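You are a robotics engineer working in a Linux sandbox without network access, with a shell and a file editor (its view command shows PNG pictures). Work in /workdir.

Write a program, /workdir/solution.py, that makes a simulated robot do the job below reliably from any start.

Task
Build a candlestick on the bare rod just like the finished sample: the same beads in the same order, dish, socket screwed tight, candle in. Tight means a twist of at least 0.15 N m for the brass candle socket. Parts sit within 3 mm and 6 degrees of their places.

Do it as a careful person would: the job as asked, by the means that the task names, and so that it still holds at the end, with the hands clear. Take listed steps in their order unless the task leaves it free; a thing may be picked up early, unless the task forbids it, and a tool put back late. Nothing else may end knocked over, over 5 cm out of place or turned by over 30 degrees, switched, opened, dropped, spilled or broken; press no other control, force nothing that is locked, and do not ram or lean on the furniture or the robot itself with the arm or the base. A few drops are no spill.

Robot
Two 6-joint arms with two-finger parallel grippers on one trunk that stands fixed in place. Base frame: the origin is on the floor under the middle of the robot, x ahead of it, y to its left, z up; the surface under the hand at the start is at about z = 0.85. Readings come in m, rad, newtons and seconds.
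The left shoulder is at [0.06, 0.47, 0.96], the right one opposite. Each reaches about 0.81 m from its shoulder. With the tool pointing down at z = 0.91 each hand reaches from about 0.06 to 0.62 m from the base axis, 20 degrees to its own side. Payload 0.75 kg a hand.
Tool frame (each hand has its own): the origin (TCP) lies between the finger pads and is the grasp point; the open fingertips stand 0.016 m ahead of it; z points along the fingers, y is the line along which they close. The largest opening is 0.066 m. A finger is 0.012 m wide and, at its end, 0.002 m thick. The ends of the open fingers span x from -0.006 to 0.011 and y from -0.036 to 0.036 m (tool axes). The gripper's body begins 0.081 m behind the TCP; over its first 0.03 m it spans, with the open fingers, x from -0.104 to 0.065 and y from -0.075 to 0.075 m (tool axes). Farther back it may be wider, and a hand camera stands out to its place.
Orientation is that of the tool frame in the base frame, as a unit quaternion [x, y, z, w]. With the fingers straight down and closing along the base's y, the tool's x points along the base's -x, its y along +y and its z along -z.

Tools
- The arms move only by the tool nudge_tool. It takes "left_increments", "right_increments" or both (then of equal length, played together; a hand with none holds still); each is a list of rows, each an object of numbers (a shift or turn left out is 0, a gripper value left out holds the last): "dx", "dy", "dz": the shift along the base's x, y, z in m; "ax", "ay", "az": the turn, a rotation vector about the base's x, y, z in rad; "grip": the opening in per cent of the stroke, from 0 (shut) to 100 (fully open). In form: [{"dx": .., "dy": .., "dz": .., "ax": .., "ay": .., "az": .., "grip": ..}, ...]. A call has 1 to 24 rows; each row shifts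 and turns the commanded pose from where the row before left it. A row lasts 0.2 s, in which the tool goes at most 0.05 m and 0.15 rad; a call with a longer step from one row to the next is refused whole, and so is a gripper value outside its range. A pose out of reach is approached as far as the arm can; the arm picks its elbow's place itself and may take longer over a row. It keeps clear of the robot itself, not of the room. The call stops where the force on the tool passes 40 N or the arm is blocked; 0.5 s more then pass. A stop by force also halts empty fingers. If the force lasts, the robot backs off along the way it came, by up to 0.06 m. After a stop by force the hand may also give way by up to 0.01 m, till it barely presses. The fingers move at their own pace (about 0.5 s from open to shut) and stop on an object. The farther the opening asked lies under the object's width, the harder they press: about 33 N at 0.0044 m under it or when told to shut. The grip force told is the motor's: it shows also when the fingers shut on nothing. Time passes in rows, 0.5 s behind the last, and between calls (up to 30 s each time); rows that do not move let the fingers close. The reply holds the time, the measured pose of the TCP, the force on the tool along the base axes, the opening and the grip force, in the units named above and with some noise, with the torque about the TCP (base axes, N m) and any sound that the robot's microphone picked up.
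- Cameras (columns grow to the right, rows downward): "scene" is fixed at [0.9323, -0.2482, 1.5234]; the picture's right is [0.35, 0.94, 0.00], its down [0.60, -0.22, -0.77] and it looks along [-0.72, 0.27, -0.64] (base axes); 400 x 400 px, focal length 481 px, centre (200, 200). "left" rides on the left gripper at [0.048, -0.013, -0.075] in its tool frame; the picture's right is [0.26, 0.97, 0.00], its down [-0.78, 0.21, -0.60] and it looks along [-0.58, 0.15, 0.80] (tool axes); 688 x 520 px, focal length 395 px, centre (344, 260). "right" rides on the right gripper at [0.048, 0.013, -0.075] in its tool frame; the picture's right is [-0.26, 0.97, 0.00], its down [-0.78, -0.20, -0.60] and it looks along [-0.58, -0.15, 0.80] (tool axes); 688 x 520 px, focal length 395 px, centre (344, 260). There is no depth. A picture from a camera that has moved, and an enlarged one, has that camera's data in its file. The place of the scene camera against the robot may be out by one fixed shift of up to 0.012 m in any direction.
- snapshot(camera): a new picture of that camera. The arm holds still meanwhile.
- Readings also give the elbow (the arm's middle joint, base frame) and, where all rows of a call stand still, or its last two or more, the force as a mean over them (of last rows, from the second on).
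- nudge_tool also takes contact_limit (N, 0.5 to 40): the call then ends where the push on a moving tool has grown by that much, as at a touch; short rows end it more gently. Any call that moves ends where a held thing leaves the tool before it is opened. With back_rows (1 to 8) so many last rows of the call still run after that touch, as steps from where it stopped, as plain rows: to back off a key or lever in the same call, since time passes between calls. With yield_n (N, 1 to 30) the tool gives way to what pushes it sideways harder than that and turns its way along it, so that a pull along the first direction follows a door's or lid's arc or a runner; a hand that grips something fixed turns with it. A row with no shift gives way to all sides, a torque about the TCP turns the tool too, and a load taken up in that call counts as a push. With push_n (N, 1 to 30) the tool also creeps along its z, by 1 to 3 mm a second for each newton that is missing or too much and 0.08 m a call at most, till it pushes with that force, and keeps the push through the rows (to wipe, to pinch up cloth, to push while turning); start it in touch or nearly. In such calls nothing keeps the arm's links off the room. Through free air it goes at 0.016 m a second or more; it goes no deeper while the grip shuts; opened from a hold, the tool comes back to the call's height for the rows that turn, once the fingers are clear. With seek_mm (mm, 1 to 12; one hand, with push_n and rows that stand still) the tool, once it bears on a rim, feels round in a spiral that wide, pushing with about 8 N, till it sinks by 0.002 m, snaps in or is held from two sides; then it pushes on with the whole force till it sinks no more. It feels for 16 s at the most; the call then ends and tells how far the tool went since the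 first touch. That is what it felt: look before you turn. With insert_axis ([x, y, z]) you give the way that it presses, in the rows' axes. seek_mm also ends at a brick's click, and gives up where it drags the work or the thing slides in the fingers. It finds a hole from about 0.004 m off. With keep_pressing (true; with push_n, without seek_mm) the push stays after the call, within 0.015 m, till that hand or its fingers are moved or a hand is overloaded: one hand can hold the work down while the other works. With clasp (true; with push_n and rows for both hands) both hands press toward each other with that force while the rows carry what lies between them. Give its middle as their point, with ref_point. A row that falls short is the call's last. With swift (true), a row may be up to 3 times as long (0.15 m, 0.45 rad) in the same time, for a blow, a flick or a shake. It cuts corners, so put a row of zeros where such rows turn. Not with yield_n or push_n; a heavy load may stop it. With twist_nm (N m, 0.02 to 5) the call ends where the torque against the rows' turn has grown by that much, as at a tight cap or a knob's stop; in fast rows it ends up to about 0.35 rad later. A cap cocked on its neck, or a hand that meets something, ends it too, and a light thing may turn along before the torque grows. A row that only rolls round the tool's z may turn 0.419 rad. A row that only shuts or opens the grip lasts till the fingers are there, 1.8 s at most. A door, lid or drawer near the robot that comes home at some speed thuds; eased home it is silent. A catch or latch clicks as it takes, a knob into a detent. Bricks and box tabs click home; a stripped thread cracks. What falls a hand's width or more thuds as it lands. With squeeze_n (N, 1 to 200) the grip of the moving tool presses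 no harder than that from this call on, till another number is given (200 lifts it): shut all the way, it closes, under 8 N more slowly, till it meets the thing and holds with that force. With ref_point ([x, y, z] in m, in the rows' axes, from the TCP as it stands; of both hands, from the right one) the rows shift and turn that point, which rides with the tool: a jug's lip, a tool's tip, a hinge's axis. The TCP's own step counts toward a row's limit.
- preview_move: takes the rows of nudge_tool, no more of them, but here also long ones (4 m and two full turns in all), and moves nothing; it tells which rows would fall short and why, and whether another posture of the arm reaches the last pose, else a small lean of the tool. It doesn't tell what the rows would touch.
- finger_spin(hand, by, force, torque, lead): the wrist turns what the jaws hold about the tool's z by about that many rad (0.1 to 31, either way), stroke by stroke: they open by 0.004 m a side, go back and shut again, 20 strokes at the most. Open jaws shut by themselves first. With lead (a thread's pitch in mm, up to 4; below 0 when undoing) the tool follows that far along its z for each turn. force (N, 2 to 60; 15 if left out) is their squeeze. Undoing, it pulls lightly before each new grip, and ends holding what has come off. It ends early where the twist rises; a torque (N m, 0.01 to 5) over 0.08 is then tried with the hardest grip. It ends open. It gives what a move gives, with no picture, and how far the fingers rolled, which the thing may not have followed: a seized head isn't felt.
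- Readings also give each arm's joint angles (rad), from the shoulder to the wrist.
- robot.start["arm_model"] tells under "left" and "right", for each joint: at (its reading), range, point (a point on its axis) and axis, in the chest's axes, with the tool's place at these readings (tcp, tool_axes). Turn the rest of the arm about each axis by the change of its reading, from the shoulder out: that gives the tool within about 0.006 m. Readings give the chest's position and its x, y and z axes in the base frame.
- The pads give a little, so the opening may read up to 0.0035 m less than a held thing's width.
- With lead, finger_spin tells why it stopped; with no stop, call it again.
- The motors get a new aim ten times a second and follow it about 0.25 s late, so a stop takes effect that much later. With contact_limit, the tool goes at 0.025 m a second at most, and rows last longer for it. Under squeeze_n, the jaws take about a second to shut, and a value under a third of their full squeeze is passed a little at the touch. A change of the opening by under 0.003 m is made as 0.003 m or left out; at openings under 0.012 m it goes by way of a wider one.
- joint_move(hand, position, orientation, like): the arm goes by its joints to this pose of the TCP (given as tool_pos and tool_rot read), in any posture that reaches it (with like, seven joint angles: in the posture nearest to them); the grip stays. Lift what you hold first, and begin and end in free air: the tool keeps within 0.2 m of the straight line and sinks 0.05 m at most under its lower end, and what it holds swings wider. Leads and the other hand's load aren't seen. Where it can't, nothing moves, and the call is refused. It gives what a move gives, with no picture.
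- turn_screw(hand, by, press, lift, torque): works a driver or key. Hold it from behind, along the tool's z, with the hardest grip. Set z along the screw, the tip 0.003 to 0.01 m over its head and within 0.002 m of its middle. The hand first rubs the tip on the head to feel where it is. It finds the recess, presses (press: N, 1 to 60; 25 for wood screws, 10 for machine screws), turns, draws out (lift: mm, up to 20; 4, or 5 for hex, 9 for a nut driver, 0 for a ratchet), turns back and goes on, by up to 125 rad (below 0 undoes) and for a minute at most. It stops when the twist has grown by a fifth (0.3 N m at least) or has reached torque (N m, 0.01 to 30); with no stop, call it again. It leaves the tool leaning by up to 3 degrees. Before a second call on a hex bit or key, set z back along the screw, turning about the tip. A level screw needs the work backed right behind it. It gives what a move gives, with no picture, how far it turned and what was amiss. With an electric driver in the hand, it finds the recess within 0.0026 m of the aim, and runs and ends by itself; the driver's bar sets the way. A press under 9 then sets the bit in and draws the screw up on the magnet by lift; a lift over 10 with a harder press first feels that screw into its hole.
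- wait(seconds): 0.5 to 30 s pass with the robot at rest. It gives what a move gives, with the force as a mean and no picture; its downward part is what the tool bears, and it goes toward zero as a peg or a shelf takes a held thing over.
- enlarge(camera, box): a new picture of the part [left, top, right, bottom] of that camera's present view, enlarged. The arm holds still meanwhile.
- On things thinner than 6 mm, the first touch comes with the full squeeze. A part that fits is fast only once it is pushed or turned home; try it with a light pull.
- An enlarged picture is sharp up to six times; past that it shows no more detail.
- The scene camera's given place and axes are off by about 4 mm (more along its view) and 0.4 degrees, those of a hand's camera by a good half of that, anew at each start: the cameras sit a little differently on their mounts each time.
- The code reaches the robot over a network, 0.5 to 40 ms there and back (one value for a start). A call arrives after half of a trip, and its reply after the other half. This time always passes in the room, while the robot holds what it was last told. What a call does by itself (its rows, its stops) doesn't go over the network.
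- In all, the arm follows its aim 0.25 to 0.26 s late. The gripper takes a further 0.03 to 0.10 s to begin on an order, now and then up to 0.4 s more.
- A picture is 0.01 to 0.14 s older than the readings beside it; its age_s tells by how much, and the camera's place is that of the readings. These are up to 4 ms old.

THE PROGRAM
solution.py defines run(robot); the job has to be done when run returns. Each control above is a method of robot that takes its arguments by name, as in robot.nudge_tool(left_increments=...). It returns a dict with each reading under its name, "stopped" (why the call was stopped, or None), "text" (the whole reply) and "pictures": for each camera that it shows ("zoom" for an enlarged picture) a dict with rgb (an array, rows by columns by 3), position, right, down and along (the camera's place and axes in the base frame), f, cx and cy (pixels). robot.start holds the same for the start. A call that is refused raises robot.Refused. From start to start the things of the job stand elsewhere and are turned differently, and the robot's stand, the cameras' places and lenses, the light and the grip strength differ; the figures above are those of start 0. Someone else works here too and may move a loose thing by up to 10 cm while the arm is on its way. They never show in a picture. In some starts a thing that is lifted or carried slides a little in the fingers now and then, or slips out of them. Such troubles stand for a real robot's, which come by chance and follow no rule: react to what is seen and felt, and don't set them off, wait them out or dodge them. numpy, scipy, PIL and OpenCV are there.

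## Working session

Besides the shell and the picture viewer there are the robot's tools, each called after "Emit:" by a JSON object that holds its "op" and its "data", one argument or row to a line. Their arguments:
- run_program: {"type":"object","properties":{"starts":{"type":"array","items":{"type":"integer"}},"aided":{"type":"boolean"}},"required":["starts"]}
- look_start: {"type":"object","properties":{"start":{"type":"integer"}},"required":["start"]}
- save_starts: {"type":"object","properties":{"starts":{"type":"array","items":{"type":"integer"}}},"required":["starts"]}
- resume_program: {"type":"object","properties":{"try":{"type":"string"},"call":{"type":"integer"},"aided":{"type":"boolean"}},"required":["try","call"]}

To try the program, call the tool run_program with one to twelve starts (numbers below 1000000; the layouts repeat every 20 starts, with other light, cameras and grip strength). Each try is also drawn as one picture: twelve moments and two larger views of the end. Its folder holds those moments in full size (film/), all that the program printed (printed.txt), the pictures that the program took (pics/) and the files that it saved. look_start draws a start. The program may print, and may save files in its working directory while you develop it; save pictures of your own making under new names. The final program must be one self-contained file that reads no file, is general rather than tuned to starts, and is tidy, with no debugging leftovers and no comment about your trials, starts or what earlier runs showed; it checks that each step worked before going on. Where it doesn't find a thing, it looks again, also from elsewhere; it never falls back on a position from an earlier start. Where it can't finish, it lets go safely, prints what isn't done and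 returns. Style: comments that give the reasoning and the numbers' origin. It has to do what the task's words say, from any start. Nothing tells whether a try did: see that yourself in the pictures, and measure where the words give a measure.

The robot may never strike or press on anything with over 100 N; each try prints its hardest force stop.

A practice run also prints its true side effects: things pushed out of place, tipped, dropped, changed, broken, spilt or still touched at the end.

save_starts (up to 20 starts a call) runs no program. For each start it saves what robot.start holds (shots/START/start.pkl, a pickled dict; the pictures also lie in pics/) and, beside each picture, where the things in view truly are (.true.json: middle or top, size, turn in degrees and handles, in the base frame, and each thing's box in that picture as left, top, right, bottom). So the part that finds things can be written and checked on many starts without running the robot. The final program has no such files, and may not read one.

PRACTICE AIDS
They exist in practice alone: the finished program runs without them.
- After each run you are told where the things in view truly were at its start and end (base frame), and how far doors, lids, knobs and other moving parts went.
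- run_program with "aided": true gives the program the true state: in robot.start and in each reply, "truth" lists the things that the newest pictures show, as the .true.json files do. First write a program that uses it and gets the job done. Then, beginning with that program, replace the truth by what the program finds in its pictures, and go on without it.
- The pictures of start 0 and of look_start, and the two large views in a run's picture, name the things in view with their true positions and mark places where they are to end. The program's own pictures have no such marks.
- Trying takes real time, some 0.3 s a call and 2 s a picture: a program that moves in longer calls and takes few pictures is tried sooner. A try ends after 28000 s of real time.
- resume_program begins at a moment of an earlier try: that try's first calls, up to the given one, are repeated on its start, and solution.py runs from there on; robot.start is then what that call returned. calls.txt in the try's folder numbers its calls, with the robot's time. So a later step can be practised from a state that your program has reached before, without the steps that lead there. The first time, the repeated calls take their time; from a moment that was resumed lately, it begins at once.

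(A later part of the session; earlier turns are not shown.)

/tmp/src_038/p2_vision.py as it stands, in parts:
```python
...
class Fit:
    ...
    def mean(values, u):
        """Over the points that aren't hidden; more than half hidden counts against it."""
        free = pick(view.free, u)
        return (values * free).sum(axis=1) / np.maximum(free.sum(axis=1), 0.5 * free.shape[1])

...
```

View /workdir/runs/041_start59/pics/000_scene.png

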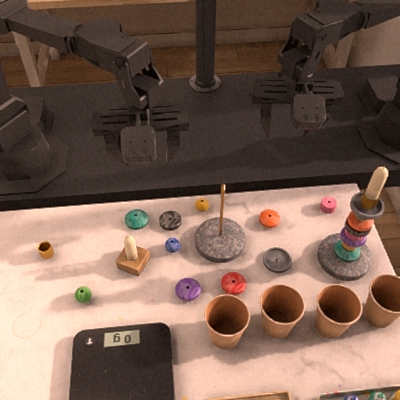

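```bash
cd /workdir; cat src/p6_job.py
```

```text
# ----------------------------------------------------------------------------------------
# The job.
# ----------------------------------------------------------------------------------------

# Out of the fixed camera's way, with the fingertips higher than the sample.
PARK = {"left": np.array([0.21, 0.36, 1.14, -0.4, 0]), "right": np.array([0.23, -0.38, 1.14, 0.4, 0])}
FINGER_FRONT = 0.0093           # the fingertips reach this far along the tool's x
# Yaws that are tried, against the arm's own heading: at the candlestick, and among the things on the table.
SWINGS, TURNS = np.arange(-1.35, 1.36, 0.15), np.arange(-3, 3.01, 0.1)
# A grip is named by the hand's tilt when the part is upright. The first suits best; more tilt
# reaches farther. A toppled candle or socket needs the hand nearly level, or has to be turned round first.
GRIPS = (0.6, 0.45, 0.3, 0.7, 0.8)
TOPPLED_GRIPS = (1.1, 1.25, 1.4, 1.55, 1.9, 2.2, -1.0, -1.3)
STEEP_GRIPS = (0.15, 0, -0.15, -0.3)        # only to get a part out from between tall things
TURNING_GRIPS = (2.4, 2.5, 2.6, 2.7)        # for a part that is upside down: the hand leans back as far as it can
TIGHT = 0.15                    # N m, as the task asks
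# The foot turns along at about that twist, so one hand holds it down (N). The other presses only to
# follow the thread, since that uses up its fingers' hold (11 to 18 N); alone it has to press more.
FOOT_PRESS, THREAD_PRESS, LONE_PRESS = 12, 2.5, 4
FOOT_JAWS = 0.05                # two fingertips this far apart keep the foot from spinning about them
BODY = 0.081                    # the gripper's body begins this far behind the TCP

# A way to take a thing off the table; its shape tells where the fingers close on it.
Take = collections.namedtuple("Take", "merit pose arm grip shape")


def hold_offset(shape, tilt):
    """Where the TCP lies from an upright part's middle: ahead and up.

    The fingers meet a round part on an upright line, and cover most of it when their lowest
    corner lies on that line. They keep 1.8 mm over the table.
    """
    x = FINGER_FRONT * np.clip(tilt / 0.5, 0, 1)
    lowest = TIP * np.cos(tilt) + FINGER_FRONT * np.maximum(np.sin(tilt), 0)
    return x * np.cos(tilt) - TIP * np.sin(tilt), lowest + max(0.0018, shape.grip - 0.007) - shape.height / 2


def holding(shape, centre, yaw, tilt):
    """The poses in which the hand holds an upright part whose middle is at `centre`."""
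    yaw, tilt = np.broadcast_arrays(yaw, tilt)
    ahead, up = hold_offset(shape, tilt)
    x, y = ahead * np.cos(yaw) - shape.aside * np.sin(yaw), ahead * np.sin(yaw) + shape.aside * np.cos(yaw)
    return np.stack([centre[0] + x, centre[1] + y, centre[2] + up, yaw, tilt], -1)


def grasps(arm, thing, grip, shape):
    """The poses in which an arm could take a thing off the table with this grip."""
    if thing.upright():
        return holding(shape, thing.centre, arm.heading(thing.centre) + TURNS, grip)
    if thing.axis is DOWN:
        mirrored = thing.centre + (shape.height - 2 * shape.grip) * UP      # the same place on the part is taken
        return holding(shape, mirrored, arm.heading(thing.centre) + TURNS, grip - np.pi)
    poses = []
    for axis, sense in itertools.product([thing.axis, -thing.axis][:1 + shape.reversible], (1, -1)):
        lean = angle(axis, UP)
        if thing.kind in BEADS and lean < 1.7:      # set down within 0.45 rad of upright, a bead rights itself
            lean = min(lean, 1.25)
        yaw, tilt = arm.facing(thing.centre, np.arctan2(sense * axis[1], sense * axis[0])), grip - sense * lean
        middle = thing.centre + (shape.grip - shape.height / 2) * axis
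        poses.append(np.r_[middle - tool_axes(yaw, tilt) @ [0.004, 0, TIP - 0.007], yaw, tilt])    # 7 mm past its axis
    return np.array(poses)


def moved(poses, back=0.0, up=0.0, away=0.0):
    """Poses drawn back along the fingers, lifted, and drawn away on the level."""
    poses = np.array(poses, float)
    yaw, tilt = poses[..., 3], poses[..., 4]
    level = away + back * np.sin(tilt)
    poses[..., :3] += np.stack([-level * np.cos(yaw), -level * np.sin(yaw), up + back * np.cos(tilt)], -1)
    return poses


def over_table(poses):
    """How far the gripper's body stays over the table: its camera on one side, its block on the other."""
    corners = np.array([[0.065, 0, -0.068], [-0.104, 0, -BODY]])
    return poses[:, 2] + np.min(tool_axes(poses[:, 3], poses[:, 4])[:, 2] @ corners.T, axis=1) - TABLE


def place_and_axes(pose):
    return pose[:3], tool_axes(pose[3], pose[4])


def hover_gap(shape, tilt):
    """The gap under a held part at which both cameras see the rod's tip 8 mm clear of it."""
    ahead, up = hold_offset(shape, tilt)
    x, _, z = CAMERA_PLACE["left"]
    behind, above = x * np.cos(tilt) - z * np.sin(tilt) - ahead, up - x * np.sin(tilt) - z * np.cos(tilt)
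    r, height = shape.profile.T
    hidden = np.max((above - height) * behind / (behind - r)) - above - shape.height / 2
    hidden_from_afar = np.max(0.85 * r - height) - shape.height / 2     # as seen from 40 degrees above
    return 0.008 + max(hidden, hidden_from_afar)


def at_socket(centre, yaw, tilt):
    """The poses for screwing: no table is in the way, so tilted fingers can reach up to 5 mm deeper."""
    return moved(holding(SHAPES["socket"], centre, yaw, tilt), away=-0.001 - 0.004 * min(tilt / 0.6, 1))


def on_foot(centre, yaws):
    """The poses in which the fingertips rest on the foot, midway between its rim and the lowest bead.

    At a tilt of 0.95 the gripper's body passes the dish, and its camera the table, by over 15 mm.
    """
    tilts = np.full(len(yaws), 0.95)
    tips = np.c_[centre[0] - 0.035 * np.cos(yaws), centre[1] - 0.035 * np.sin(yaws), 0 * yaws + TABLE + 0.019]
    return np.c_[tips - tool_axes(yaws, tilts) @ [FINGER_FRONT, 0, TIP], yaws, tilts]


def best_of(takes, at_goal):
    """The take that does best at both ends of the way, or None; `at_goal` gives its merit at the far one."""
    takes = [take._replace(merit=take.merit + at_goal(take.arm, take.grip, take.shape)) for take in takes]
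    return max((take for take in takes if take.merit > -np.inf), key=lambda take: take.merit, default=None)


def name_of(kind):
    return kind + " bead" if kind in BEADS else kind


def jaw_width(shape):
    """The opening in which a part has 10 mm on each side, as far as the hand opens."""
    return min(OPEN, shape.width + 0.02)


def holds(arm, shape):
    """Whether the opening suits the part; it may read 3.5 mm less than the part's width."""
    return -0.005 < arm.width - shape.width < 0.002


class Gauge:
    """Tells from the wrist's readings how hard the socket resists.

    They hold the joints' friction, which is the same at the same place of each stroke.
    """

    NOISE = 0.028               # N m, the scatter of readings while nothing resists
    BEARING, PROOF = 0.02, TIGHT + 0.01     # the friction itself is known to about 0.01 N m

    def __init__(self):
        self.readings = []      # of the present stroke: the angle in it, and the reading
        self.idle = []          # the same, from strokes in which nothing resisted

    def twist(self):
        """The twist that is sure: the best mean of a run of readings, less three times its noise."""
        if not self.idle:
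            return 0
        twists = [reading - np.mean([idle for at, idle in self.idle if abs(at - place) < 0.5])
                  for place, reading in self.readings]
        self.twists = twists  #DEV
        return max(np.mean(twists[i:j]) - 3 * self.NOISE / np.sqrt(j - i)
                   for i, j in itertools.combinations(range(len(twists) + 1), 2))


class Job:
    def __init__(self, robot):
        self.robot, self.room = robot, Room(robot)
        self.arms = self.room.arms
        self.parked = []
        self.to_do = ["beads", "dish", "socket", "candle"]
        self.failures = 0       # how often a held part has failed to go on
        self.twist = None       # the least that the socket has been tightened with

    # --- getting about

    def move(self, arm, goal):
        """Goes over the rod if possible, since the candlestick may be moved while the hand is on its way.

        At 0.12 m/s the arm strays by up to 8 mm; a narrower way is taken slowly, and only if there is no other.
        """
        below = TIP + 0.01 if arm.load is None else 0.008 + np.max(-(arm.load.points() @ arm.R.T)[:, 2])
        for least, floor in itertools.product((0.008, 0.003), (ROD_TOP + below, TABLE + 0.09)):
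            way = find_way(arm, arm.pose(), goal, cloud_of(arm), self.room.obstacles(), floor, least)
            if way is not None:
                self.parked = [other for other in self.parked if other is not arm]
                return travel(arm, way, step=3 * least)
            log("   no way over", floor, least)  #DEV
        raise Setback("there is no free way")

    def go(self, arm, goal):
        if arm.other is not self.room.steadier:
            self.park(arm.other)
        self.move(arm, goal)

    def park(self, arm):
        if arm not in self.parked:
            self.move(arm, PARK[arm.name])
            self.parked.append(arm)

    def clear_view(self):
        """Nothing is known yet, so the hands rise over everything before they draw back."""
        for arm in self.arms:
            here = arm.pose()
            travel(arm, [here, np.r_[here[:2], 1.15, here[3:]], PARK[arm.name]])
        self.parked = list(self.arms)

    def free_poses(self, arm, z, swing, tilt):
        """Poses at a height with room all round; `swing` is the hand's yaw against the arm's."""
        places = grid(np.arange(0.16, 0.5, 0.02), np.arange(-0.44, 0.45, 0.02), [z])
        poses = np.c_[places, arm.heading(places) + swing, np.full(len(places), tilt)]
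        poses = poses[reach_margin(arm, poses) > 0.015]
        return poses[clearance(arm, poses, hand_points(OPEN), self.room.obstacles()) > 0.035]

    # --- looking

    def views(self):
        """Views of the table, ever more troublesome: the fixed camera's, then the hands' from above."""
        yield self.room.overview()
        for arm in self.arms:
            self.park(arm)
        yield self.room.overview()
        unseen = grid(np.arange(0.2, 0.65, 0.03), np.arange(-0.55, 0.56, 0.03), [TABLE])
        for arm, swing in itertools.product(self.arms, (0, 0.7, -0.7)):
            poses = self.free_poses(arm, SAMPLE_TOP + 0.035, swing, 0.15)
            if len(poses):
                seen, distance = arm.would_see(poses, unseen)
                best = np.argmax(np.sum(seen / distance, axis=1))
                unseen = unseen[~seen[best] | (distance[best] > 0.4)]
                self.go(arm, poses[best])
                yield arm.look()

    def find_foot(self, level, other):
        for view in self.views():
            foot = self.room.find_foot(view, level, other)
            if foot:
                return foot
        raise GiveUp("a candlestick can't be found")

    def survey(self):
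        self.room.sample = self.find_foot(STACK_TOP, None)
        self.room.foot = self.find_foot(FOOT_TOP, self.room.sample)
        self.room.survey()

    def locate(self, kind, loose=False):
        """Finds where a part has got to: True on the candlestick (unless it is known to be `loose`), else False."""
        if not loose and any(self.room.shows_seated(arm.look(), kind) for arm in self.arms if arm not in self.parked):
            return True
        for count, view in enumerate(self.views()):
            if not loose and self.room.shows_seated(view, kind):
                return True
            if count and self.room.find_part(view, kind, fallen=True):      # in the first, a hand may hide it
                return False
        raise GiveUp("the %s can't be found" % name_of(kind))

    def learn_errors(self, arm):
        """Looks at the beads from poses that differ in every joint, to find the arm's errors."""
        been = []
        for z, swing, tilt in ((1.08, 0, 0), (1.06, -0.7, 0.3), (0.98, -0.5, 0.6), (1.06, 0.1, 0.6),
                               (0.99, 0.7, 0.3), (0.98, 0.3, 0)):
            poses = self.free_poses(arm, z, swing, tilt)
            beads = [thing.centre for thing in self.room.things.values() if thing.kind in BEADS]
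            seen, distance = arm.would_see(poses, np.array(beads))
            merit = np.sqrt(np.sum(seen * np.minimum(1, 0.2 / distance), axis=1))
            for pose in been:
                merit -= 0.5 * np.exp(-np.sum((poses - pose)[:, :2] ** 2, axis=1) / 0.1 ** 2)
            been.append(poses[np.argmax(merit)])
            self.go(arm, been[-1])
            view = arm.look()
            self.room.observe(view, BEADS)
            self.room.find_cups(view)
            log("cal", arm.name, been[-1] * 1e3, "miss", np.median(MISS.get(arm.name, 0)).round(2), arm.errors[:6] * 1e3)  #DEV
        arm.calibrated = self.room.scene.calibrated = True

    def read_order(self, foot):
        """The beads on a candlestick, read from the side by the nearer hand."""
        points = np.array([np.r_[foot.centre[:2], z] for z in np.linspace(FOOT_TOP, STACK_TOP, 8)])
        arm = min(self.arms, key=lambda arm: flat(arm.shoulder - foot.centre))
        for swing in (0, 0.4, -0.4):
            poses = np.vstack([self.free_poses(arm, z, swing, 0.65) for z in (0.98, 1.01)])
            seen, distance = arm.would_see(poses, points)
            self.go(arm, poses[np.argmax(seen.sum(axis=1) - 10 * np.abs(distance.mean(axis=1) - 0.22))])
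            order = read_beads(arm.look(), foot.centre)
            log("order", order)  #DEV
            if order:
                return order
        raise Setback("the order of the beads can't be read")

    # --- choosing arm and posture

    def best_pose(self, arm, stages, cloud, others, least_reach):
        """Of some moves, each given by its stages, the merit and first pose of that with the most room."""
        reach = np.min([reach_margin(arm, stage) for stage in stages], axis=0)
        gap = np.where(reach > least_reach, 1.0, 0.0)
        for stage in stages:
            left = gap > 0.003      # that much room covers the calibration's error
            if left.any():
                gap[left] = np.minimum(gap[left], clearance(arm, stage[left], cloud, others))
        swing = np.abs(stages[0][:, 3] - arm.heading(stages[0]))
        # 15 mm of room and 30 mm of spare reach are plenty.
        merit = np.minimum(gap / 0.015, 1) + 0.5 * np.minimum(reach / 0.03, 1) - 0.2 * swing
        merit[gap <= 0.003] = -np.inf
        return merit.max(), stages[0][np.argmax(merit)]

    def at_table(self, thing, arm, grip, shape):
        """The merit and the pose with which an arm can take a thing, or set it down."""
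        poses = grasps(arm, thing, grip, shape)
        poses = poses[over_table(poses) > 0.013]
        if not len(poses):
            return -np.inf, None
        stages = [moved(poses, back=back) for back in (0, 0.015, 0.03, 0.05)] + [moved(poses, up=0.04)]
< truncated lines 301-594 >
...ight / 2 * UP, hover_gap(shape, grip) * UP
        merit, pose = self.at_rod(arm, kind, grip)
        if merit == -np.inf or shape.side:
            self.put_away(arm)
            raise Setback("it can't be put on with this grip")
        self.go(arm, pose)
        # If two tries fail, the cameras err: it feels about, first along their line of sight.
        for aside in ((0, 0), (0, 0), (1, 0), (-1, 0), (0, 1), (0, -1)):
            touching = self.sight(arm, room.top() + half + gap) + half + about(2, pose[3]) @ np.r_[aside, 0] * 0.0025
            if self.enter(arm, touching, 0.0025 if kind == "socket" else 0.003):
                break
        else:
            raise Setback("it doesn't go on")
        self.check_foot()       # it would have sunk just as well if the candlestick had been taken from under it
        if kind == "socket":
            self.start_thread(arm, touching)
        else:
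            self.lower(arm, touching, self.depth_for(kind, grip) - 0.002)
            self.confirm_on(arm, touching, 0.005)
        if kind == "candle":
            arm.sink(0.004)
            arm.press(7)
            log("   candle", (arm.p + arm.R @ arm.load.centre - touching) * 1e3, arm.force)  #DEV
            arm.press(0)
        self.let_go(arm, away=0.05)

    # --- screwing

    def swing_range(self, arm, centre, tilt, start=0.0):
        """The swings to which the hand can go round the socket, to either side of the swing `start`."""
        ends, cloud = [], hand_points(jaw_width(SHAPES["socket"]))
        for side in (1, -1):
            swings = start + side * np.arange(0, 2.9, 0.1)
            poses = at_socket(centre, arm.heading(centre) + swings, tilt)
            gaps = clearance(arm, poses, cloud, self.room.obstacles(without=self.room.foot))
            free = (reach_margin(arm, poses) > 0.015) & (gaps > 0.015) & (np.abs(swings) < 1.45)
            ends.append(swings[max(np.cumprod(free).sum() - 1, 0)])
        return ends

    def go_round(self, arm, centre, tilt, swing):
        """Takes the open hand round the socket's axis."""
        turned = wrap(arm.heading(centre) + swing - arm.pose()[3])
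        poses = at_socket(centre, arm.pose()[3] + np.linspace(0, turned, int(abs(turned) / 0.14) + 2)[1:], tilt)
        arm.through(poses[:, :3], tool_axes(poses[:, 3], poses[:, 4]))

    def stroke(self, arm, centre, angles):
        """The joint angles that turn the hand clockwise by these angles about an upright axis.

        They are played as they are. Steering by the readings would fight the thread, and
        tip or lift the candlestick. An upright hand only rolls, so that no other joint jolts it.
        """
        R = about(2, -angles)
        plan = np.unwrap(arm.read_joints(centre + R @ (arm.p - centre), R @ arm.R), axis=0)
        return plan if abs(arm.pose()[4]) > 0.07 else np.outer(angles, np.eye(6)[5])

    def start_thread(self, arm, touching):
        """A first part of a turn, so that the socket is caught before it is let go."""
        centre = arm.p + arm.R @ arm.load.centre
        swing = arm.pose()[3] - arm.heading(centre)
        angle = swing - self.swing_range(arm, centre, arm.pose()[4], swing)[1]
        plan = self.stroke(arm, centre, np.arange(0, max(angle, 0.1) + 0.05, 0.1))
        arm.press(THREAD_PRESS)
        arm.follow(plan[1:] - plan[0], 0.003, bound=True)
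        self.confirm_on(arm, touching, 0.002)
        arm.press(0)
        self.room.socket_level = SOCKET_LOOSE

    def see_socket(self, arm, guess):
        """Measures where the socket is on the rod, in a narrow search and a wide one."""
        view = arm.look()
        fits = [fit_part(view, "socket", guess, UP, (off, off, off / 2), 0.006, 1.5 * off) for off in (0.003, 0.008)]
        fit = max(fits, key=lambda fit: fit.support)
        log("  socket sup %.2f seen %.2f" % (fit.support, fit.seen), (fit.centre - guess) * 1e3, fit.centre * 1e3)  #DEV
        if fit.support < 0.55:
            raise Lost("the socket isn't where it was")
        self.room.foot.centre[:2] = fit.centre[:2]
        self.room.socket_level = np.clip(fit.centre[2] - SHAPES["socket"].height / 2, SOCKET_HOME, SOCKET_LOOSE)
        return fit.centre

    def turn_socket(self, arm, centre, angle, step, gauge, enough=np.inf):
        """One stroke, with a reading after each step, till the twist is `enough`; tells whether it came to bear.

        Fingers that slip round the socket soon roll off it, and would drag it along.
        """
        angles = np.linspace(0, angle, 3 * round(angle / step) + 1)     # three rows a step
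        plan, width = self.stroke(arm, centre, angles), arm.width
        gauge.readings = []
        row = []  #DEV
        for at in range(3, len(plan), 3):
            arm.follow(plan[at - 2:at + 1] - plan[at - 3], step / 100, bound=True)
            gauge.readings.append((angles[at], arm.twist))
            slipping = arm.width < width - 0.0006       # the reading moves in steps of up to 0.4 mm
            gauge.twist(); row.append((100 * (gauge.twists[-1] if gauge.idle else arm.twist), arm.force[2]))  #DEV
            if slipping or gauge.twist() > enough:
                break
        log("  twist/Fz", " | ".join(" ".join("%.0f" % x for x in c) for c in zip(*row)), "sure %.3f" % gauge.twist(), "slipping" * bool(slipping))  #DEV
        self.st("  end", arm, centre, arm.pose()[4])  #DEV
        return slipping or gauge.twist() > gauge.BEARING

    def tighten(self, arm, centre, tilt, first, last):
        """Turns stroke by stroke till two of them prove the socket tight; returns its place, and the surest twist."""
        room, shape, gauge = self.room, SHAPES["socket"], Gauge()
        self.go_round(arm, centre, tilt, first)
        self.turn_socket(arm, centre, first - last, 0.3, gauge)     # open fingers show the joints' own friction
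        twists = []             # of the strokes since it began to bear
        for _ in range(int(50 / (first - last)) + 12):              # six turns are 38 rad; the rest is for slip
            if not twists:
                gauge.idle += gauge.readings
            self.go_round(arm, centre, tilt, first)
            centre = self.see_socket(arm, centre)
            low = room.socket_level < SOCKET_HOME + 0.0018          # the camera's height is good to about 1 mm
            arm.settle(*place_and_axes(at_socket(centre, arm.heading(centre) + first, tilt)), near=0.001, height=0.0015)
            arm.grip(0, squeeze_n=200)
            if not holds(arm, shape):
                raise Setback("the fingers missed the socket")
            in_hand = arm.R.T @ (centre - arm.p)
            if not (twists and room.steadier):
                arm.press(THREAD_PRESS if room.steadier else LONE_PRESS)
            if twists:          # short, slow strokes with many readings, and all of the fingers' hold for the twist
                bears = self.turn_socket(arm, centre, min(0.5, first - last), 0.04, gauge, gauge.PROOF)
            else:
                enough = gauge.BEARING if low else np.inf
                bears = self.turn_socket(arm, centre, first - last, 0.3, gauge, enough) and low
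            centre = np.r_[(arm.p + arm.R @ in_hand)[:2], centre[2]]
            if arm.push:
                arm.press(0)
            arm.grip(jaw_width(shape))
            twists = twists + [gauge.twist()] if bears else []
            # It is tight 0.5 rad after it begins to bear; weak fingers slip, and need several grips for that.
            if sum(twist > gauge.PROOF for twist in twists) == 2 or len(twists) > 9:
                return centre, max(twists)
        raise Setback("the socket doesn't come to bear")

    def steady(self, arm):
        """Has a hand hold the foot down, if it can get at it."""
        room = self.room
        poses = on_foot(room.foot.centre, arm.heading(room.foot.centre) + SWINGS)
        stages = [moved(poses, back=back) for back in (0, 0.03, 0.06)]
        merit, pose = self.best_pose(arm, stages, hand_points(FOOT_JAWS), room.obstacles(without=room.foot), 0.006)
        log("steady", arm.name, "merit %.2f swing %.2f" % (merit, pose[3] - arm.heading(pose)))  #DEV
        if merit == -np.inf:
            return
        self.go(arm, moved(pose, back=0.06))
        arm.grip(FOOT_JAWS)
        if room.check() > 0.008:
            raise Setback("things have been moved")
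        for back in (0.02, 0):
            self.reach_to(arm, moved(pose, back=back, up=0.005), 0.002)
        arm.sink(arm.p[2] - pose[2] + 0.001)
        log("   touch", (arm.p - pose[:3]) * 1e3, arm.force)  #DEV
        arm.press(FOOT_PRESS)
        log("   pressed", (arm.p - pose[:3]) * 1e3, arm.force); self.st("   ", arm, room.seat("socket"), 0)  #DEV
        if np.linalg.norm(arm.p - pose[:3]) > 0.009:    # beside the foot they would sink by 19 mm
            raise Setback("the fingers missed the foot")
        room.steadier = arm

    def screwing_posture(self, arms):
        """The arm and tilt that give the longest stroke, and its ends. An upright hand turns most truly."""
        postures = [(arm, tilt, self.swing_range(arm, self.room.seat("socket"), tilt))
                    for arm in arms for tilt in np.arange(0, 0.8, 0.15)]
        return max(postures, key=lambda posture: np.ptp(posture[2]) - 1.5 * posture[1])

    def screw(self):
        """One hand holds the foot while the other screws the socket home."""
        room, shape = self.room, SHAPES["socket"]
        arm = self.screwing_posture(self.arms)[0]
        self.steady(arm.other)
        _, tilt, (first, last) = self.screwing_posture([arm])
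        log("screw", arm.name, "tilt %.2f" % tilt, "%.1f %.1f" % (first, last))  #DEV
        if first - last < 0.4:
            raise GiveUp("no hand can turn the socket")
        centre, retreat = room.seat("socket"), {"away": 0.04} if tilt > 0.4 else {"back": 0.04}
        self.go(arm, moved(at_socket(centre, arm.heading(centre), tilt), **retreat))
        arm.grip(jaw_width(shape))
        centre = self.see_socket(arm, centre)
        self.reach_to(arm, at_socket(centre, arm.heading(centre), tilt), 0.002)
        centre, twist = self.tighten(arm, centre, tilt, first, last)
        self.see_socket(arm, centre)
        arm.straight(*place_and_axes(moved(arm.pose(), **retreat)), step=0.01)
        if room.steadier:
            log("   steadier", room.steadier.p * 1e3, room.steadier.force)  #DEV
            self.back_off(room.steadier)
        log("SCREWED %.3f level %.1f" % (twist, (room.socket_level - SOCKET_HOME) * 1e3))  #DEV
        if room.socket_level > SOCKET_HOME + 0.0018:
            raise Setback("the socket doesn't go down")
        # The sure twist lies up to 0.05 N m under the true one, so less than this can't be tight.
        if twist < TIGHT - 0.05:
            raise Setback("the socket doesn't get tight")
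        room.socket_level, self.twist = SOCKET_HOME, twist

    # --- the steps, and what to do when one fails

    def holder(self):
        return next((arm for arm in self.arms if arm.load), None)

    def back_off(self, arm):
        """Gets a hand clear from wherever it has been left."""
        if arm is self.room.steadier:           # the other hand is above it, and goes first
            self.park(arm.other)
            self.room.steadier = None
        arm.rest()
        if arm.push:
            arm.press(0)
        at_rod = flat(arm.p - self.room.foot.centre) < 0.035 if self.room.foot else False
        if arm.load and holds(arm, arm.load.shape):
            lowest = np.min((arm.p + arm.load.points() @ arm.R.T)[:, 2])
            lift = (self.room.top()[2] if at_rod else TABLE + 0.02) + 0.015 - lowest
            if lift > 0:
                arm.straight(arm.p + lift * UP, step=0.005)
            return
        arm.load = None
        arm.grip(min(OPEN, arm.width + 0.02) if arm.width > 0.005 else 0.04)
        if at_rod or arm.p[2] < TABLE + 0.05:
            level = at_rod and (arm.pose()[4] > 0.4 or arm.p[2] < ROD_TOP)
            arm.straight(*place_and_axes(moved(arm.pose(), **{"away" if level else "back": 0.05})), step=0.01)

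    def clear_hands(self):
        for arm in sorted(self.arms, key=lambda arm: arm is self.room.steadier):
            for _ in range(3 * (arm not in self.parked)):
                with contextlib.suppress(Setback):
                    self.back_off(arm)
                    break

    def persist(self, step, *arguments, tries=3):
        """Does a step, and begins it anew after a setback."""
        lost = False
        for _ in range(tries):
            try:
                if lost:
                    self.room.foot = self.find_foot(self.room.level(), self.room.sample)
                return step(*arguments)
            except Setback as setback:
                log("SETBACK", step.__name__, arguments[:1], setback, self.robot.n)  #DEV
                print("Setback: %s." % setback)
                reason, lost = str(setback), isinstance(setback, Lost)
                self.clear_hands()
        raise GiveUp(reason)

    def put_on(self, kind):
        """Brings a part to its place from wherever it is, and sees that it sits there."""
        room = self.room
        room.check()
        if self.holder():
            self.failures += 1
            if self.failures % 3 == 0:          # a new grip may do better
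                self.put_away(self.holder())
        if self.holder() or kind in room.things or not self.locate(kind):
            room.built = [other for other in room.built if other != kind]
            self.mount(self.holder() or self.fetch(kind))
            if not self.locate(kind):
                raise Setback("it has fallen off")
        if kind not in room.built:
            room.built.append(kind)
        if kind == "socket":
            self.screw()
        log("DONE", kind, self.robot.n, self.robot.clock)  #DEV

    def build(self):
        self.persist(self.clear_view)
        self.persist(self.survey)
        for arm in self.arms[::-1]:
            self.persist(self.learn_errors, arm)
        self.persist(self.survey)
        log("cups", *[cup.centre[:2] * 1e3 for cup in self.room.cups])  #DEV
        self.to_do = self.persist(self.read_order, self.room.sample) + self.to_do[1:]
        for kind in self.to_do:                 # a part that isn't known can't be kept clear of
            if kind not in self.room.things:
                self.persist(self.locate, kind, True)
        while self.to_do:
            self.persist(self.put_on, self.to_do[0], tries=10)
            print("The %s is in place." % name_of(self.to_do.pop(0)))

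    def wind_up(self):
        """Puts down what is still held, and takes the hands out of the way."""
        for arm in sorted(self.arms, key=lambda arm: arm.load is None):
            with contextlib.suppress(GiveUp):
                if arm.load:
                    self.persist(self.put_away, arm)
            with contextlib.suppress(GiveUp):
                self.persist(self.park, arm)
```

```bash
cd /workdir; cat src/p7_run.py; sed -n 1,200p src/p2_vision.py
```

```text
def run(robot):
    job = Job(robot)
    try:
        job.build()
    except Exception as reason:         # whatever has gone wrong, the hands have to come clear
        import traceback; log(traceback.format_exc())  #DEV
        print("Stopped: %s. Not done: %s." % (reason, ", ".join(map(name_of, job.to_do))))
        job.clear_hands()
    job.wind_up()
    if job.twist and job.twist >= TIGHT:
        print("The socket is tight: at least %.3f N m." % job.twist)
    elif job.twist:
        print("Not confirmed: the socket is as tight as the fingers can turn it; only %.3f N m are sure." % job.twist)
# ----------------------------------------------------------------------------------------
# Seeing: colour tells what a thing is, its outline fitted to the edges tells where it is.
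# ----------------------------------------------------------------------------------------

def white_of(rgb):
    """The table's colour in a picture: the brightest fifth of its unsaturated pixels."""
    rgb = rgb.astype(np.float32)
    low, high = rgb.min(2), rgb.max(2)
    plain = (high - low < 0.2 * high) & (high < 253)
    return np.median(rgb[plain & (low >= np.percentile(low[plain], 80))], axis=0)


def within(x, low, high, soft):
    """1 inside a range, falling to 0 over `soft` across each of its ends."""
    return np.clip(np.minimum(x - low, high - x) / soft + 0.5, 0, 1)


def pick(image, pixels):
    """An image's values at fractional pixels (an array of n x m x 2)."""
    pixels = np.asarray(pixels, np.float32)
    return cv2.remap(image, pixels[..., 0], pixels[..., 1], cv2.INTER_LINEAR,
                     borderMode=cv2.BORDER_CONSTANT, borderValue=0)


class View:
    """A picture with its camera; R has the picture's right, down and along as columns."""

    def __init__(self, picture, camera, read):
        self.camera, self.read = camera, read
        self.t, self.R = camera.camera_pose(*read)
        self.f, self.centre = picture["f"], np.array([picture["cx"], picture["cy"]]) - 0.5
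        # The colour cast stays, but each picture has its own exposure. Only a picture that is
        # nearly all table is dimmed, and by under a third, so a darker "white" isn't the table.
        balanced = picture["rgb"] / camera.white
        level = max(0.7, np.percentile(balanced[::3, ::3].min(axis=2), 90))
        self.rgb = cv2.GaussianBlur((balanced / level).astype(np.float32), (0, 0), 0.7)
        self.size = np.array(self.rgb.shape[1::-1])
        self.hsv = cv2.cvtColor(self.rgb, cv2.COLOR_RGB2HSV)
        # Edges are sought in brightness and two colour differences. Colour weighs more,
        # since shadows make edges in brightness alone.
        self.tone = cv2.transform(self.rgb, np.float32([[.33, .33, .33], [1.3, -1.3, 0], [0, 1.3, -1.3]]))
        self.free = np.ones(self.rgb.shape[:2], np.float32)     # 0 where the view is blocked
        self.likeness = {}
        self.keep()

    def keep(self):
        """What is marked as blocked so far stays so."""
        self.kept = self.free.copy()

    def clear(self):
        self.free[:] = self.kept

    def project(self, points):
        local = (np.asarray(points) - self.t) @ self.R
        return self.centre + self.f * local[..., :2] / np.maximum(local[..., 2:], 0.003)

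    def depth(self, point):
        return (point - self.t) @ self.R[:, 2]

    def shows(self, point, margin=0.0):
        u = self.project(point)
        return self.depth(point) > 0.02 and bool(np.all((u > margin) & (u < self.size - margin)))

    def block(self, points, margin=0):
        """Marks the convex body spanned by these points as standing in the way."""
        if self.depth(points).min() < 0.005:
            return
        hull = cv2.convexHull(np.clip(self.project(points), -9000, 9000).astype(np.int32))
        cv2.fillConvexPoly(self.free, hull, 0)
        if margin:
            cv2.polylines(self.free, [hull], True, 0, int(2 * margin) + 1)

    def like(self, kind):
        """How well each pixel's colour suits a kind of thing, from 0 to 1."""
        if kind not in self.likeness:
            hue, sat, val = COLOURS[kind]
            h, s, v = cv2.split(self.hsv)
            p = within(s, sat[0] or -1, sat[1] + (sat[1] == 1), 0.02 + 0.15 * sat[0])
            p *= within(v, *val, 0.08)
            if hue:
                off = (h - np.mean(hue) + 180) % 360 - 180
                p *= within(np.abs(off), -99, np.ptp(hue) / 2, 2 + 0.1 * np.ptp(hue))
            self.likeness[kind] = p.astype(np.float32)
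        return self.likeness[kind]


def circles(profile, centre, axis, count=72):
    """Points on the circles (radius, height) around an axis: circles x count x 3."""
    e, g = across(axis)
    a = np.linspace(0, 2 * np.pi, count, endpoint=False)[:, None]
    profile = np.asarray(profile)
    return centre + profile[:, 1, None, None] * axis + profile[:, 0, None, None] * (np.cos(a) * e + np.sin(a) * g)


def border(view, points, count):
    """Evenly spaced points on the outline of a convex body, and its normals in the picture."""
    u = view.project(points)
    order = cv2.convexHull(u.astype(np.float32), returnPoints=False)[:, 0]
    order = np.r_[order, order[0]]
    sides = np.diff(u[order], axis=0)
    length = np.r_[0, np.cumsum(np.linalg.norm(sides, axis=1))]
    at = (np.arange(count) + 0.5) / count * length[-1]
    i = np.searchsorted(length, at) - 1
    part = ((at - length[i]) / (length[i + 1] - length[i]))[:, None]
    return points[order[i]] * (1 - part) + points[order[i + 1]] * part, unit(sides[i][:, ::-1] * [1, -1])


OUTLINE, HOLE, CREASE = 0, 1, 2


def model_edges(view, shape, centre, axis, inner):
    """Where a shape should show edges: points in space, normals in the picture, sorts."""
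    parts = [border(view, circles(shape.profile, centre, axis).reshape(-1, 3), 110) + (OUTLINE,)]
    for r, z, face, hole in shape.rings if inner else ():
        ring, eye = circles([(r, z)], centre, axis)[0], unit(view.t - centre - z * axis)
        points, normals = border(view, ring, 24 if r < 0.005 else 48)
        if face == 0:                   # on the side: its nearer part shows
            shown = unit(points - centre - z * axis) @ unit(eye - axis * (eye @ axis)) > 0.3
            parts.append((points[shown], normals[shown], CREASE))
        elif face * eye @ axis > 0.15:  # seen from under 9 degrees, a circle is too flat to be told
            parts.append((points, normals, HOLE if hole else CREASE))
    return (np.vstack([p[0] for p in parts]), np.vstack([p[1] for p in parts]),
            np.concatenate([np.full(len(p[0]), p[2]) for p in parts]))


def find_edges(view, kind, pixels, normals, sorts, reach):
    """For each model point: the offset to the best edge along its normal, and its merit."""
    step = max(0.7, reach / 16)
    n = int(np.ceil(reach / step)) + 5
    t = np.arange(-n, n + 1) * step
    line = pixels[:, None] + t[:, None] * normals[:, None]
    side = normals[:, None, ::-1] * [1.2, -1.2] * step
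    tone = (pick(view.tone, line - side) + pick(view.tone, line) + pick(view.tone, line + side)) / 3
    slope = np.gradient(tone, axis=1)
    rise = np.linalg.norm(slope, axis=2) / (0.25 + np.minimum(tone[..., 0], 0.6))
    colour, free = pick(view.like(kind), line), pick(view.free, line)
    k = np.arange(5, 2 * n - 4)
    inside = (colour[:, k - 3] + colour[:, k - 4] + colour[:, k - 5]) / 3
    outside = (colour[:, k + 3] + colour[:, k + 4] + colour[:, k + 5]) / 3
    brighter = slope[:, k, 0] > 0
    anyhow = 0.5 if kind == "dish" else 0.15        # lit from the table, the dish's wall loses its faint colour
    outline = (anyhow + (1 - anyhow) * inside) * (np.where(brighter, 1, 0.3) if kind in GREY else 1 - 0.75 * outside)
    if kind == "socket":                # at a glancing angle brass mirrors whatever is near
        outline = np.maximum(outline, 0.7)
    hole = brighter * within(tone[:, k - 3, 0], -1, 0.3, 0.25)
    suits = np.select([sorts[:, None] == OUTLINE, sorts[:, None] == HOLE], [outline, hole], 0.6)
    peak = (rise[:, k] >= rise[:, k - 1]) & (rise[:, k] > rise[:, k + 1])
    clear = np.minimum(free[:, k - 3], free[:, k + 3]) > 0.99
    merit = rise[:, k] ** 2 / (rise[:, k] ** 2 + 0.03 ** 2) * rise[:, k] ** 0.25 * 1.5 * suits * peak * clear
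    best = np.argmax(merit * np.exp(-1.5 * (t[k] / reach) ** 2), axis=1)
    rows = np.arange(len(best))
    a, b, c = (rise[rows, k[best] + d] for d in (-1, 0, 1))
    offset = t[k[best]] + step * np.clip(0.5 * (a - c) / np.minimum(a - 2 * b + c, -1e-9), -0.5, 0.5)
    return offset, np.minimum(merit[rows, best], 1), clear[:, len(k) // 2]


def edge_slopes(view, points, normals, pivot):
    """How far each edge moves along its normal (px) as the body shifts and turns."""
    local = (points - view.t) @ view.R
    pull = np.c_[normals, -np.sum(normals * local[:, :2], 1) / local[:, 2]] * view.f / local[:, 2:]
    pull = pull @ view.R.T
    return np.c_[pull, np.cross(points - pivot, pull)]


class Fit:
    """A thing's pose as fitted in one view, and how well the picture bears it out."""

    def __init__(self, centre, axis, doubt, support, seen, hole):
        self.centre, self.axis = centre, axis
        self.doubt = doubt                  # the covariance of its shift and turn, 6 x 6
        self.support = support              # share of the visible outline that has its edge
        self.seen = seen                    # share of the outline that isn't hidden
        self.hole = hole                    # share of the hole's rim that has its edge (1 if hidden)


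def fit_edges(view, kind, edges_at, centre, axis, spread, reach):
    """Moves a model till its edges lie on the picture's, in ever narrower searches.

    `spread` is how far the first guess may be off (3 shifts, 3 turns), `reach` the first
    search's width in pixels.
    """
    prior = np.diag(1 / np.asarray(spread, float) ** 2)
    moved = np.zeros(6)
    reaches = [r for r in reach * 0.6 ** np.arange(12) if r > 3.5]
    for reach in reaches[:1] + reaches + [3.5, 3, 3]:
        points, normals, sorts = edges_at(centre, axis, reach)
        offset, merit, seen = find_edges(view, kind, view.project(points), normals, sorts, reach)
        slopes = edge_slopes(view, points, normals, centre)
        change = np.zeros(6)
        for width in np.array([1, 0.5, 0.3, 0.22, 0.22]) * reach:
            # Neighbouring points err together, so each counts as good to 2 px at best.
            weight = merit / (1 + ((offset - slopes @ change) / width) ** 2) ** 2 / max(2, reach / 3) ** 2
            information = slopes.T @ (slopes * weight[:, None])
            change = np.linalg.solve(information + prior, slopes.T @ (weight * offset) - prior @ moved)
        moved += change
        centre, axis = centre + change[:3], turn(change[3:]) @ axis
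    hit = (np.abs(offset - slopes @ change) < 1.6) & (merit > 0.04)
    outline, hole = seen & (sorts == OUTLINE), seen & (sorts == HOLE)
    # What the edges can't tell: the model's size is good to 0.7 %, its shape to 0.1 mm and 5 mrad.
    doubt = np.linalg.inv(information + prior) + np.diag([1e-4 ** 2] * 3 + [0.005 ** 2] * 3)
```

```bash
cd /workdir; cat > dev/k24.py <<'E'
import glob, numpy as np, sys
from PIL import Image
def white_of(rgb):
    rgb = rgb.astype(np.float32)
    low, high = rgb.min(2), rgb.max(2)
    plain = (high - low < 0.2 * high) & (high < 253)
    return np.median(rgb[plain & (low >= np.percentile(low[plain], 80))], axis=0)
def white2(rgb):
    rgb = rgb.astype(np.float32)
    low, high = rgb.min(2), rgb.max(2)
    plain = (high - low < 0.45 * high) & (high < 253)
    return np.median(rgb[plain & (low >= np.percentile(low[plain], 80))], axis=0)
fs = sorted(glob.glob('runs/*/pics/000_scene.png'))+sorted(glob.glob('shots/*/pics/000_scene.png'))
seen=set(); rows=[]
for f in fs:
    k=f.split('/')[1].split('start')[-1]
    if k in seen: continue
    seen.add(k)
    for cam in ('scene','left','right'):
        rgb=np.array(Image.open(f.replace('scene',cam)).convert('RGB'))
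        a,b=white_of(rgb),white2(rgb)
        sat=1-b.min()/b.max()
        d=np.abs(a/a.mean()-b/b.mean()).max()
        rows.append((d,sat,k,cam,a,b,(rgb.max(2)>=253).mean()))
print(len(seen))
rows.sort(key=lambda r:-r[0])
for r in rows[:14]: print("%.3f sat %.2f"%r[:2],*r[2:6],"clip %.2f"%r[6])
print()
rows.sort(key=lambda r:-r[1])
for r in rows[:10]: print("%.3f sat %.2f"%r[:2],*r[2:6],"clip %.2f"%r[6])
print()
rows.sort(key=lambda r:-r[6])
for r in rows[:10]: print("%.3f sat %.2f"%r[:2],*r[2:6],"clip %.2f"%r[6])
E
python3 dev/k24.py; grep -n "white" src/*.py
```

```text
107
0.096 sat 0.28 59 scene [252. 234. 209.] [238. 193. 172.] clip 0.09
0.020 sat 0.10 344303 left [228. 215. 213.] [207. 192. 186.] clip 0.12
0.013 sat 0.07 2141 left [194. 184. 185.] [194. 181. 181.] clip 0.15
0.012 sat 0.02 1009 left [223. 222. 226.] [218. 213. 217.] clip 0.06
0.007 sat 0.06 9 left [221. 213. 209.] [218. 208. 204.] clip 0.00
0.007 sat 0.11 21 left [223. 208. 201.] [212. 196. 189.] clip 0.08
0.007 sat 0.07 41 left [214. 205. 201.] [213. 204. 198.] clip 0.16
0.006 sat 0.13 410909 left [226. 208. 199.] [218. 199. 190.] clip 0.00
0.006 sat 0.02 47 left [222. 219. 220.] [219. 216. 215.] clip 0.00
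0.006 sat 0.02 2 scene [224. 225. 230.] [223. 222. 227.] clip 0.00
0.006 sat 0.07 11 left [208. 199. 195.] [206. 196. 191.] clip 0.10
0.005 sat 0.08 30111 left [209. 215. 228.] [206. 210. 223.] clip 0.03
0.005 sat 0.05 201 left [217. 212. 208.] [214. 208. 203.] clip 0.16
0.005 sat 0.18 4343 scene [242. 215. 201.] [237. 210. 195.] clip 0.00

0.096 sat 0.28 59 scene [252. 234. 209.] [238. 193. 172.] clip 0.09
0.002 sat 0.19 38 right [234. 202. 190.] [222. 192. 180.] clip 0.00
0.005 sat 0.18 4343 scene [242. 215. 201.] [237. 210. 195.] clip 0.00
0.002 sat 0.18 46 right [245. 217. 202.] [234. 208. 193.] clip 0.07
0.003 sat 0.16 587616 scene [147. 131. 124.] [143. 127. 120.] clip 0.00
0.003 sat 0.16 10949 scene [223. 197. 189.] [219. 194. 185.] clip 0.03
0.005 sat 0.13 61 left [226. 207. 198.] [199. 182. 173.] clip 0.04
0.001 sat 0.13 9 right [226. 212. 197.] [224. 210. 195.] clip 0.02
0.002 sat 0.13 22 scene [213. 193. 186.] [209. 189. 182.] clip 0.00
0.006 sat 0.13 410909 left [226. 208. 199.] [218. 199. 190.] clip 0.00

0.003 sat 0.03 6 right [235. 229. 230.] [230. 224. 226.] clip 0.19
0.001 sat 0.07 200919 left [237. 226. 221.] [234. 223. 218.] clip 0.18
0.005 sat 0.01 2 left [195. 195. 196.] [194. 193. 193.] clip 0.17
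0.005 sat 0.05 201 left [217. 212. 208.] [214. 208. 203.] clip 0.16
0.007 sat 0.07 41 left [214. 205. 201.] [213. 204. 198.] clip 0.16
0.013 sat 0.07 2141 left [194. 184. 185.] [194. 181. 181.] clip 0.15
0.003 sat 0.03 302 left [190. 189. 195.] [189. 188. 193.] clip 0.14
0.003 sat 0.03 50313 right [238. 233. 230.] [236. 232. 228.] clip 0.14
0.020 sat 0.10 344303 left [228. 215. 213.] [207. 192. 186.] clip 0.12
0.004 sat 0.07 554313 left [232. 221. 217.] [229. 217. 213.] clip 0.12
src/p1_parts.py:90:# Colour of each kind once the table is balanced to white: ranges of hue (degrees),
src/p2_vision.py:5:def white_of(rgb):
src/p2_vision.py:33:        # nearly all table is dimmed, and by under a third, so a darker "white" isn't the table.
src/p2_vision.py:34:        balanced = picture["rgb"] / camera.white
src/p3_arm.py:85:        self.white = white_of(picture["rgb"])
src/p5_room.py:25:        self.white = white_of(self.picture["rgb"])
```

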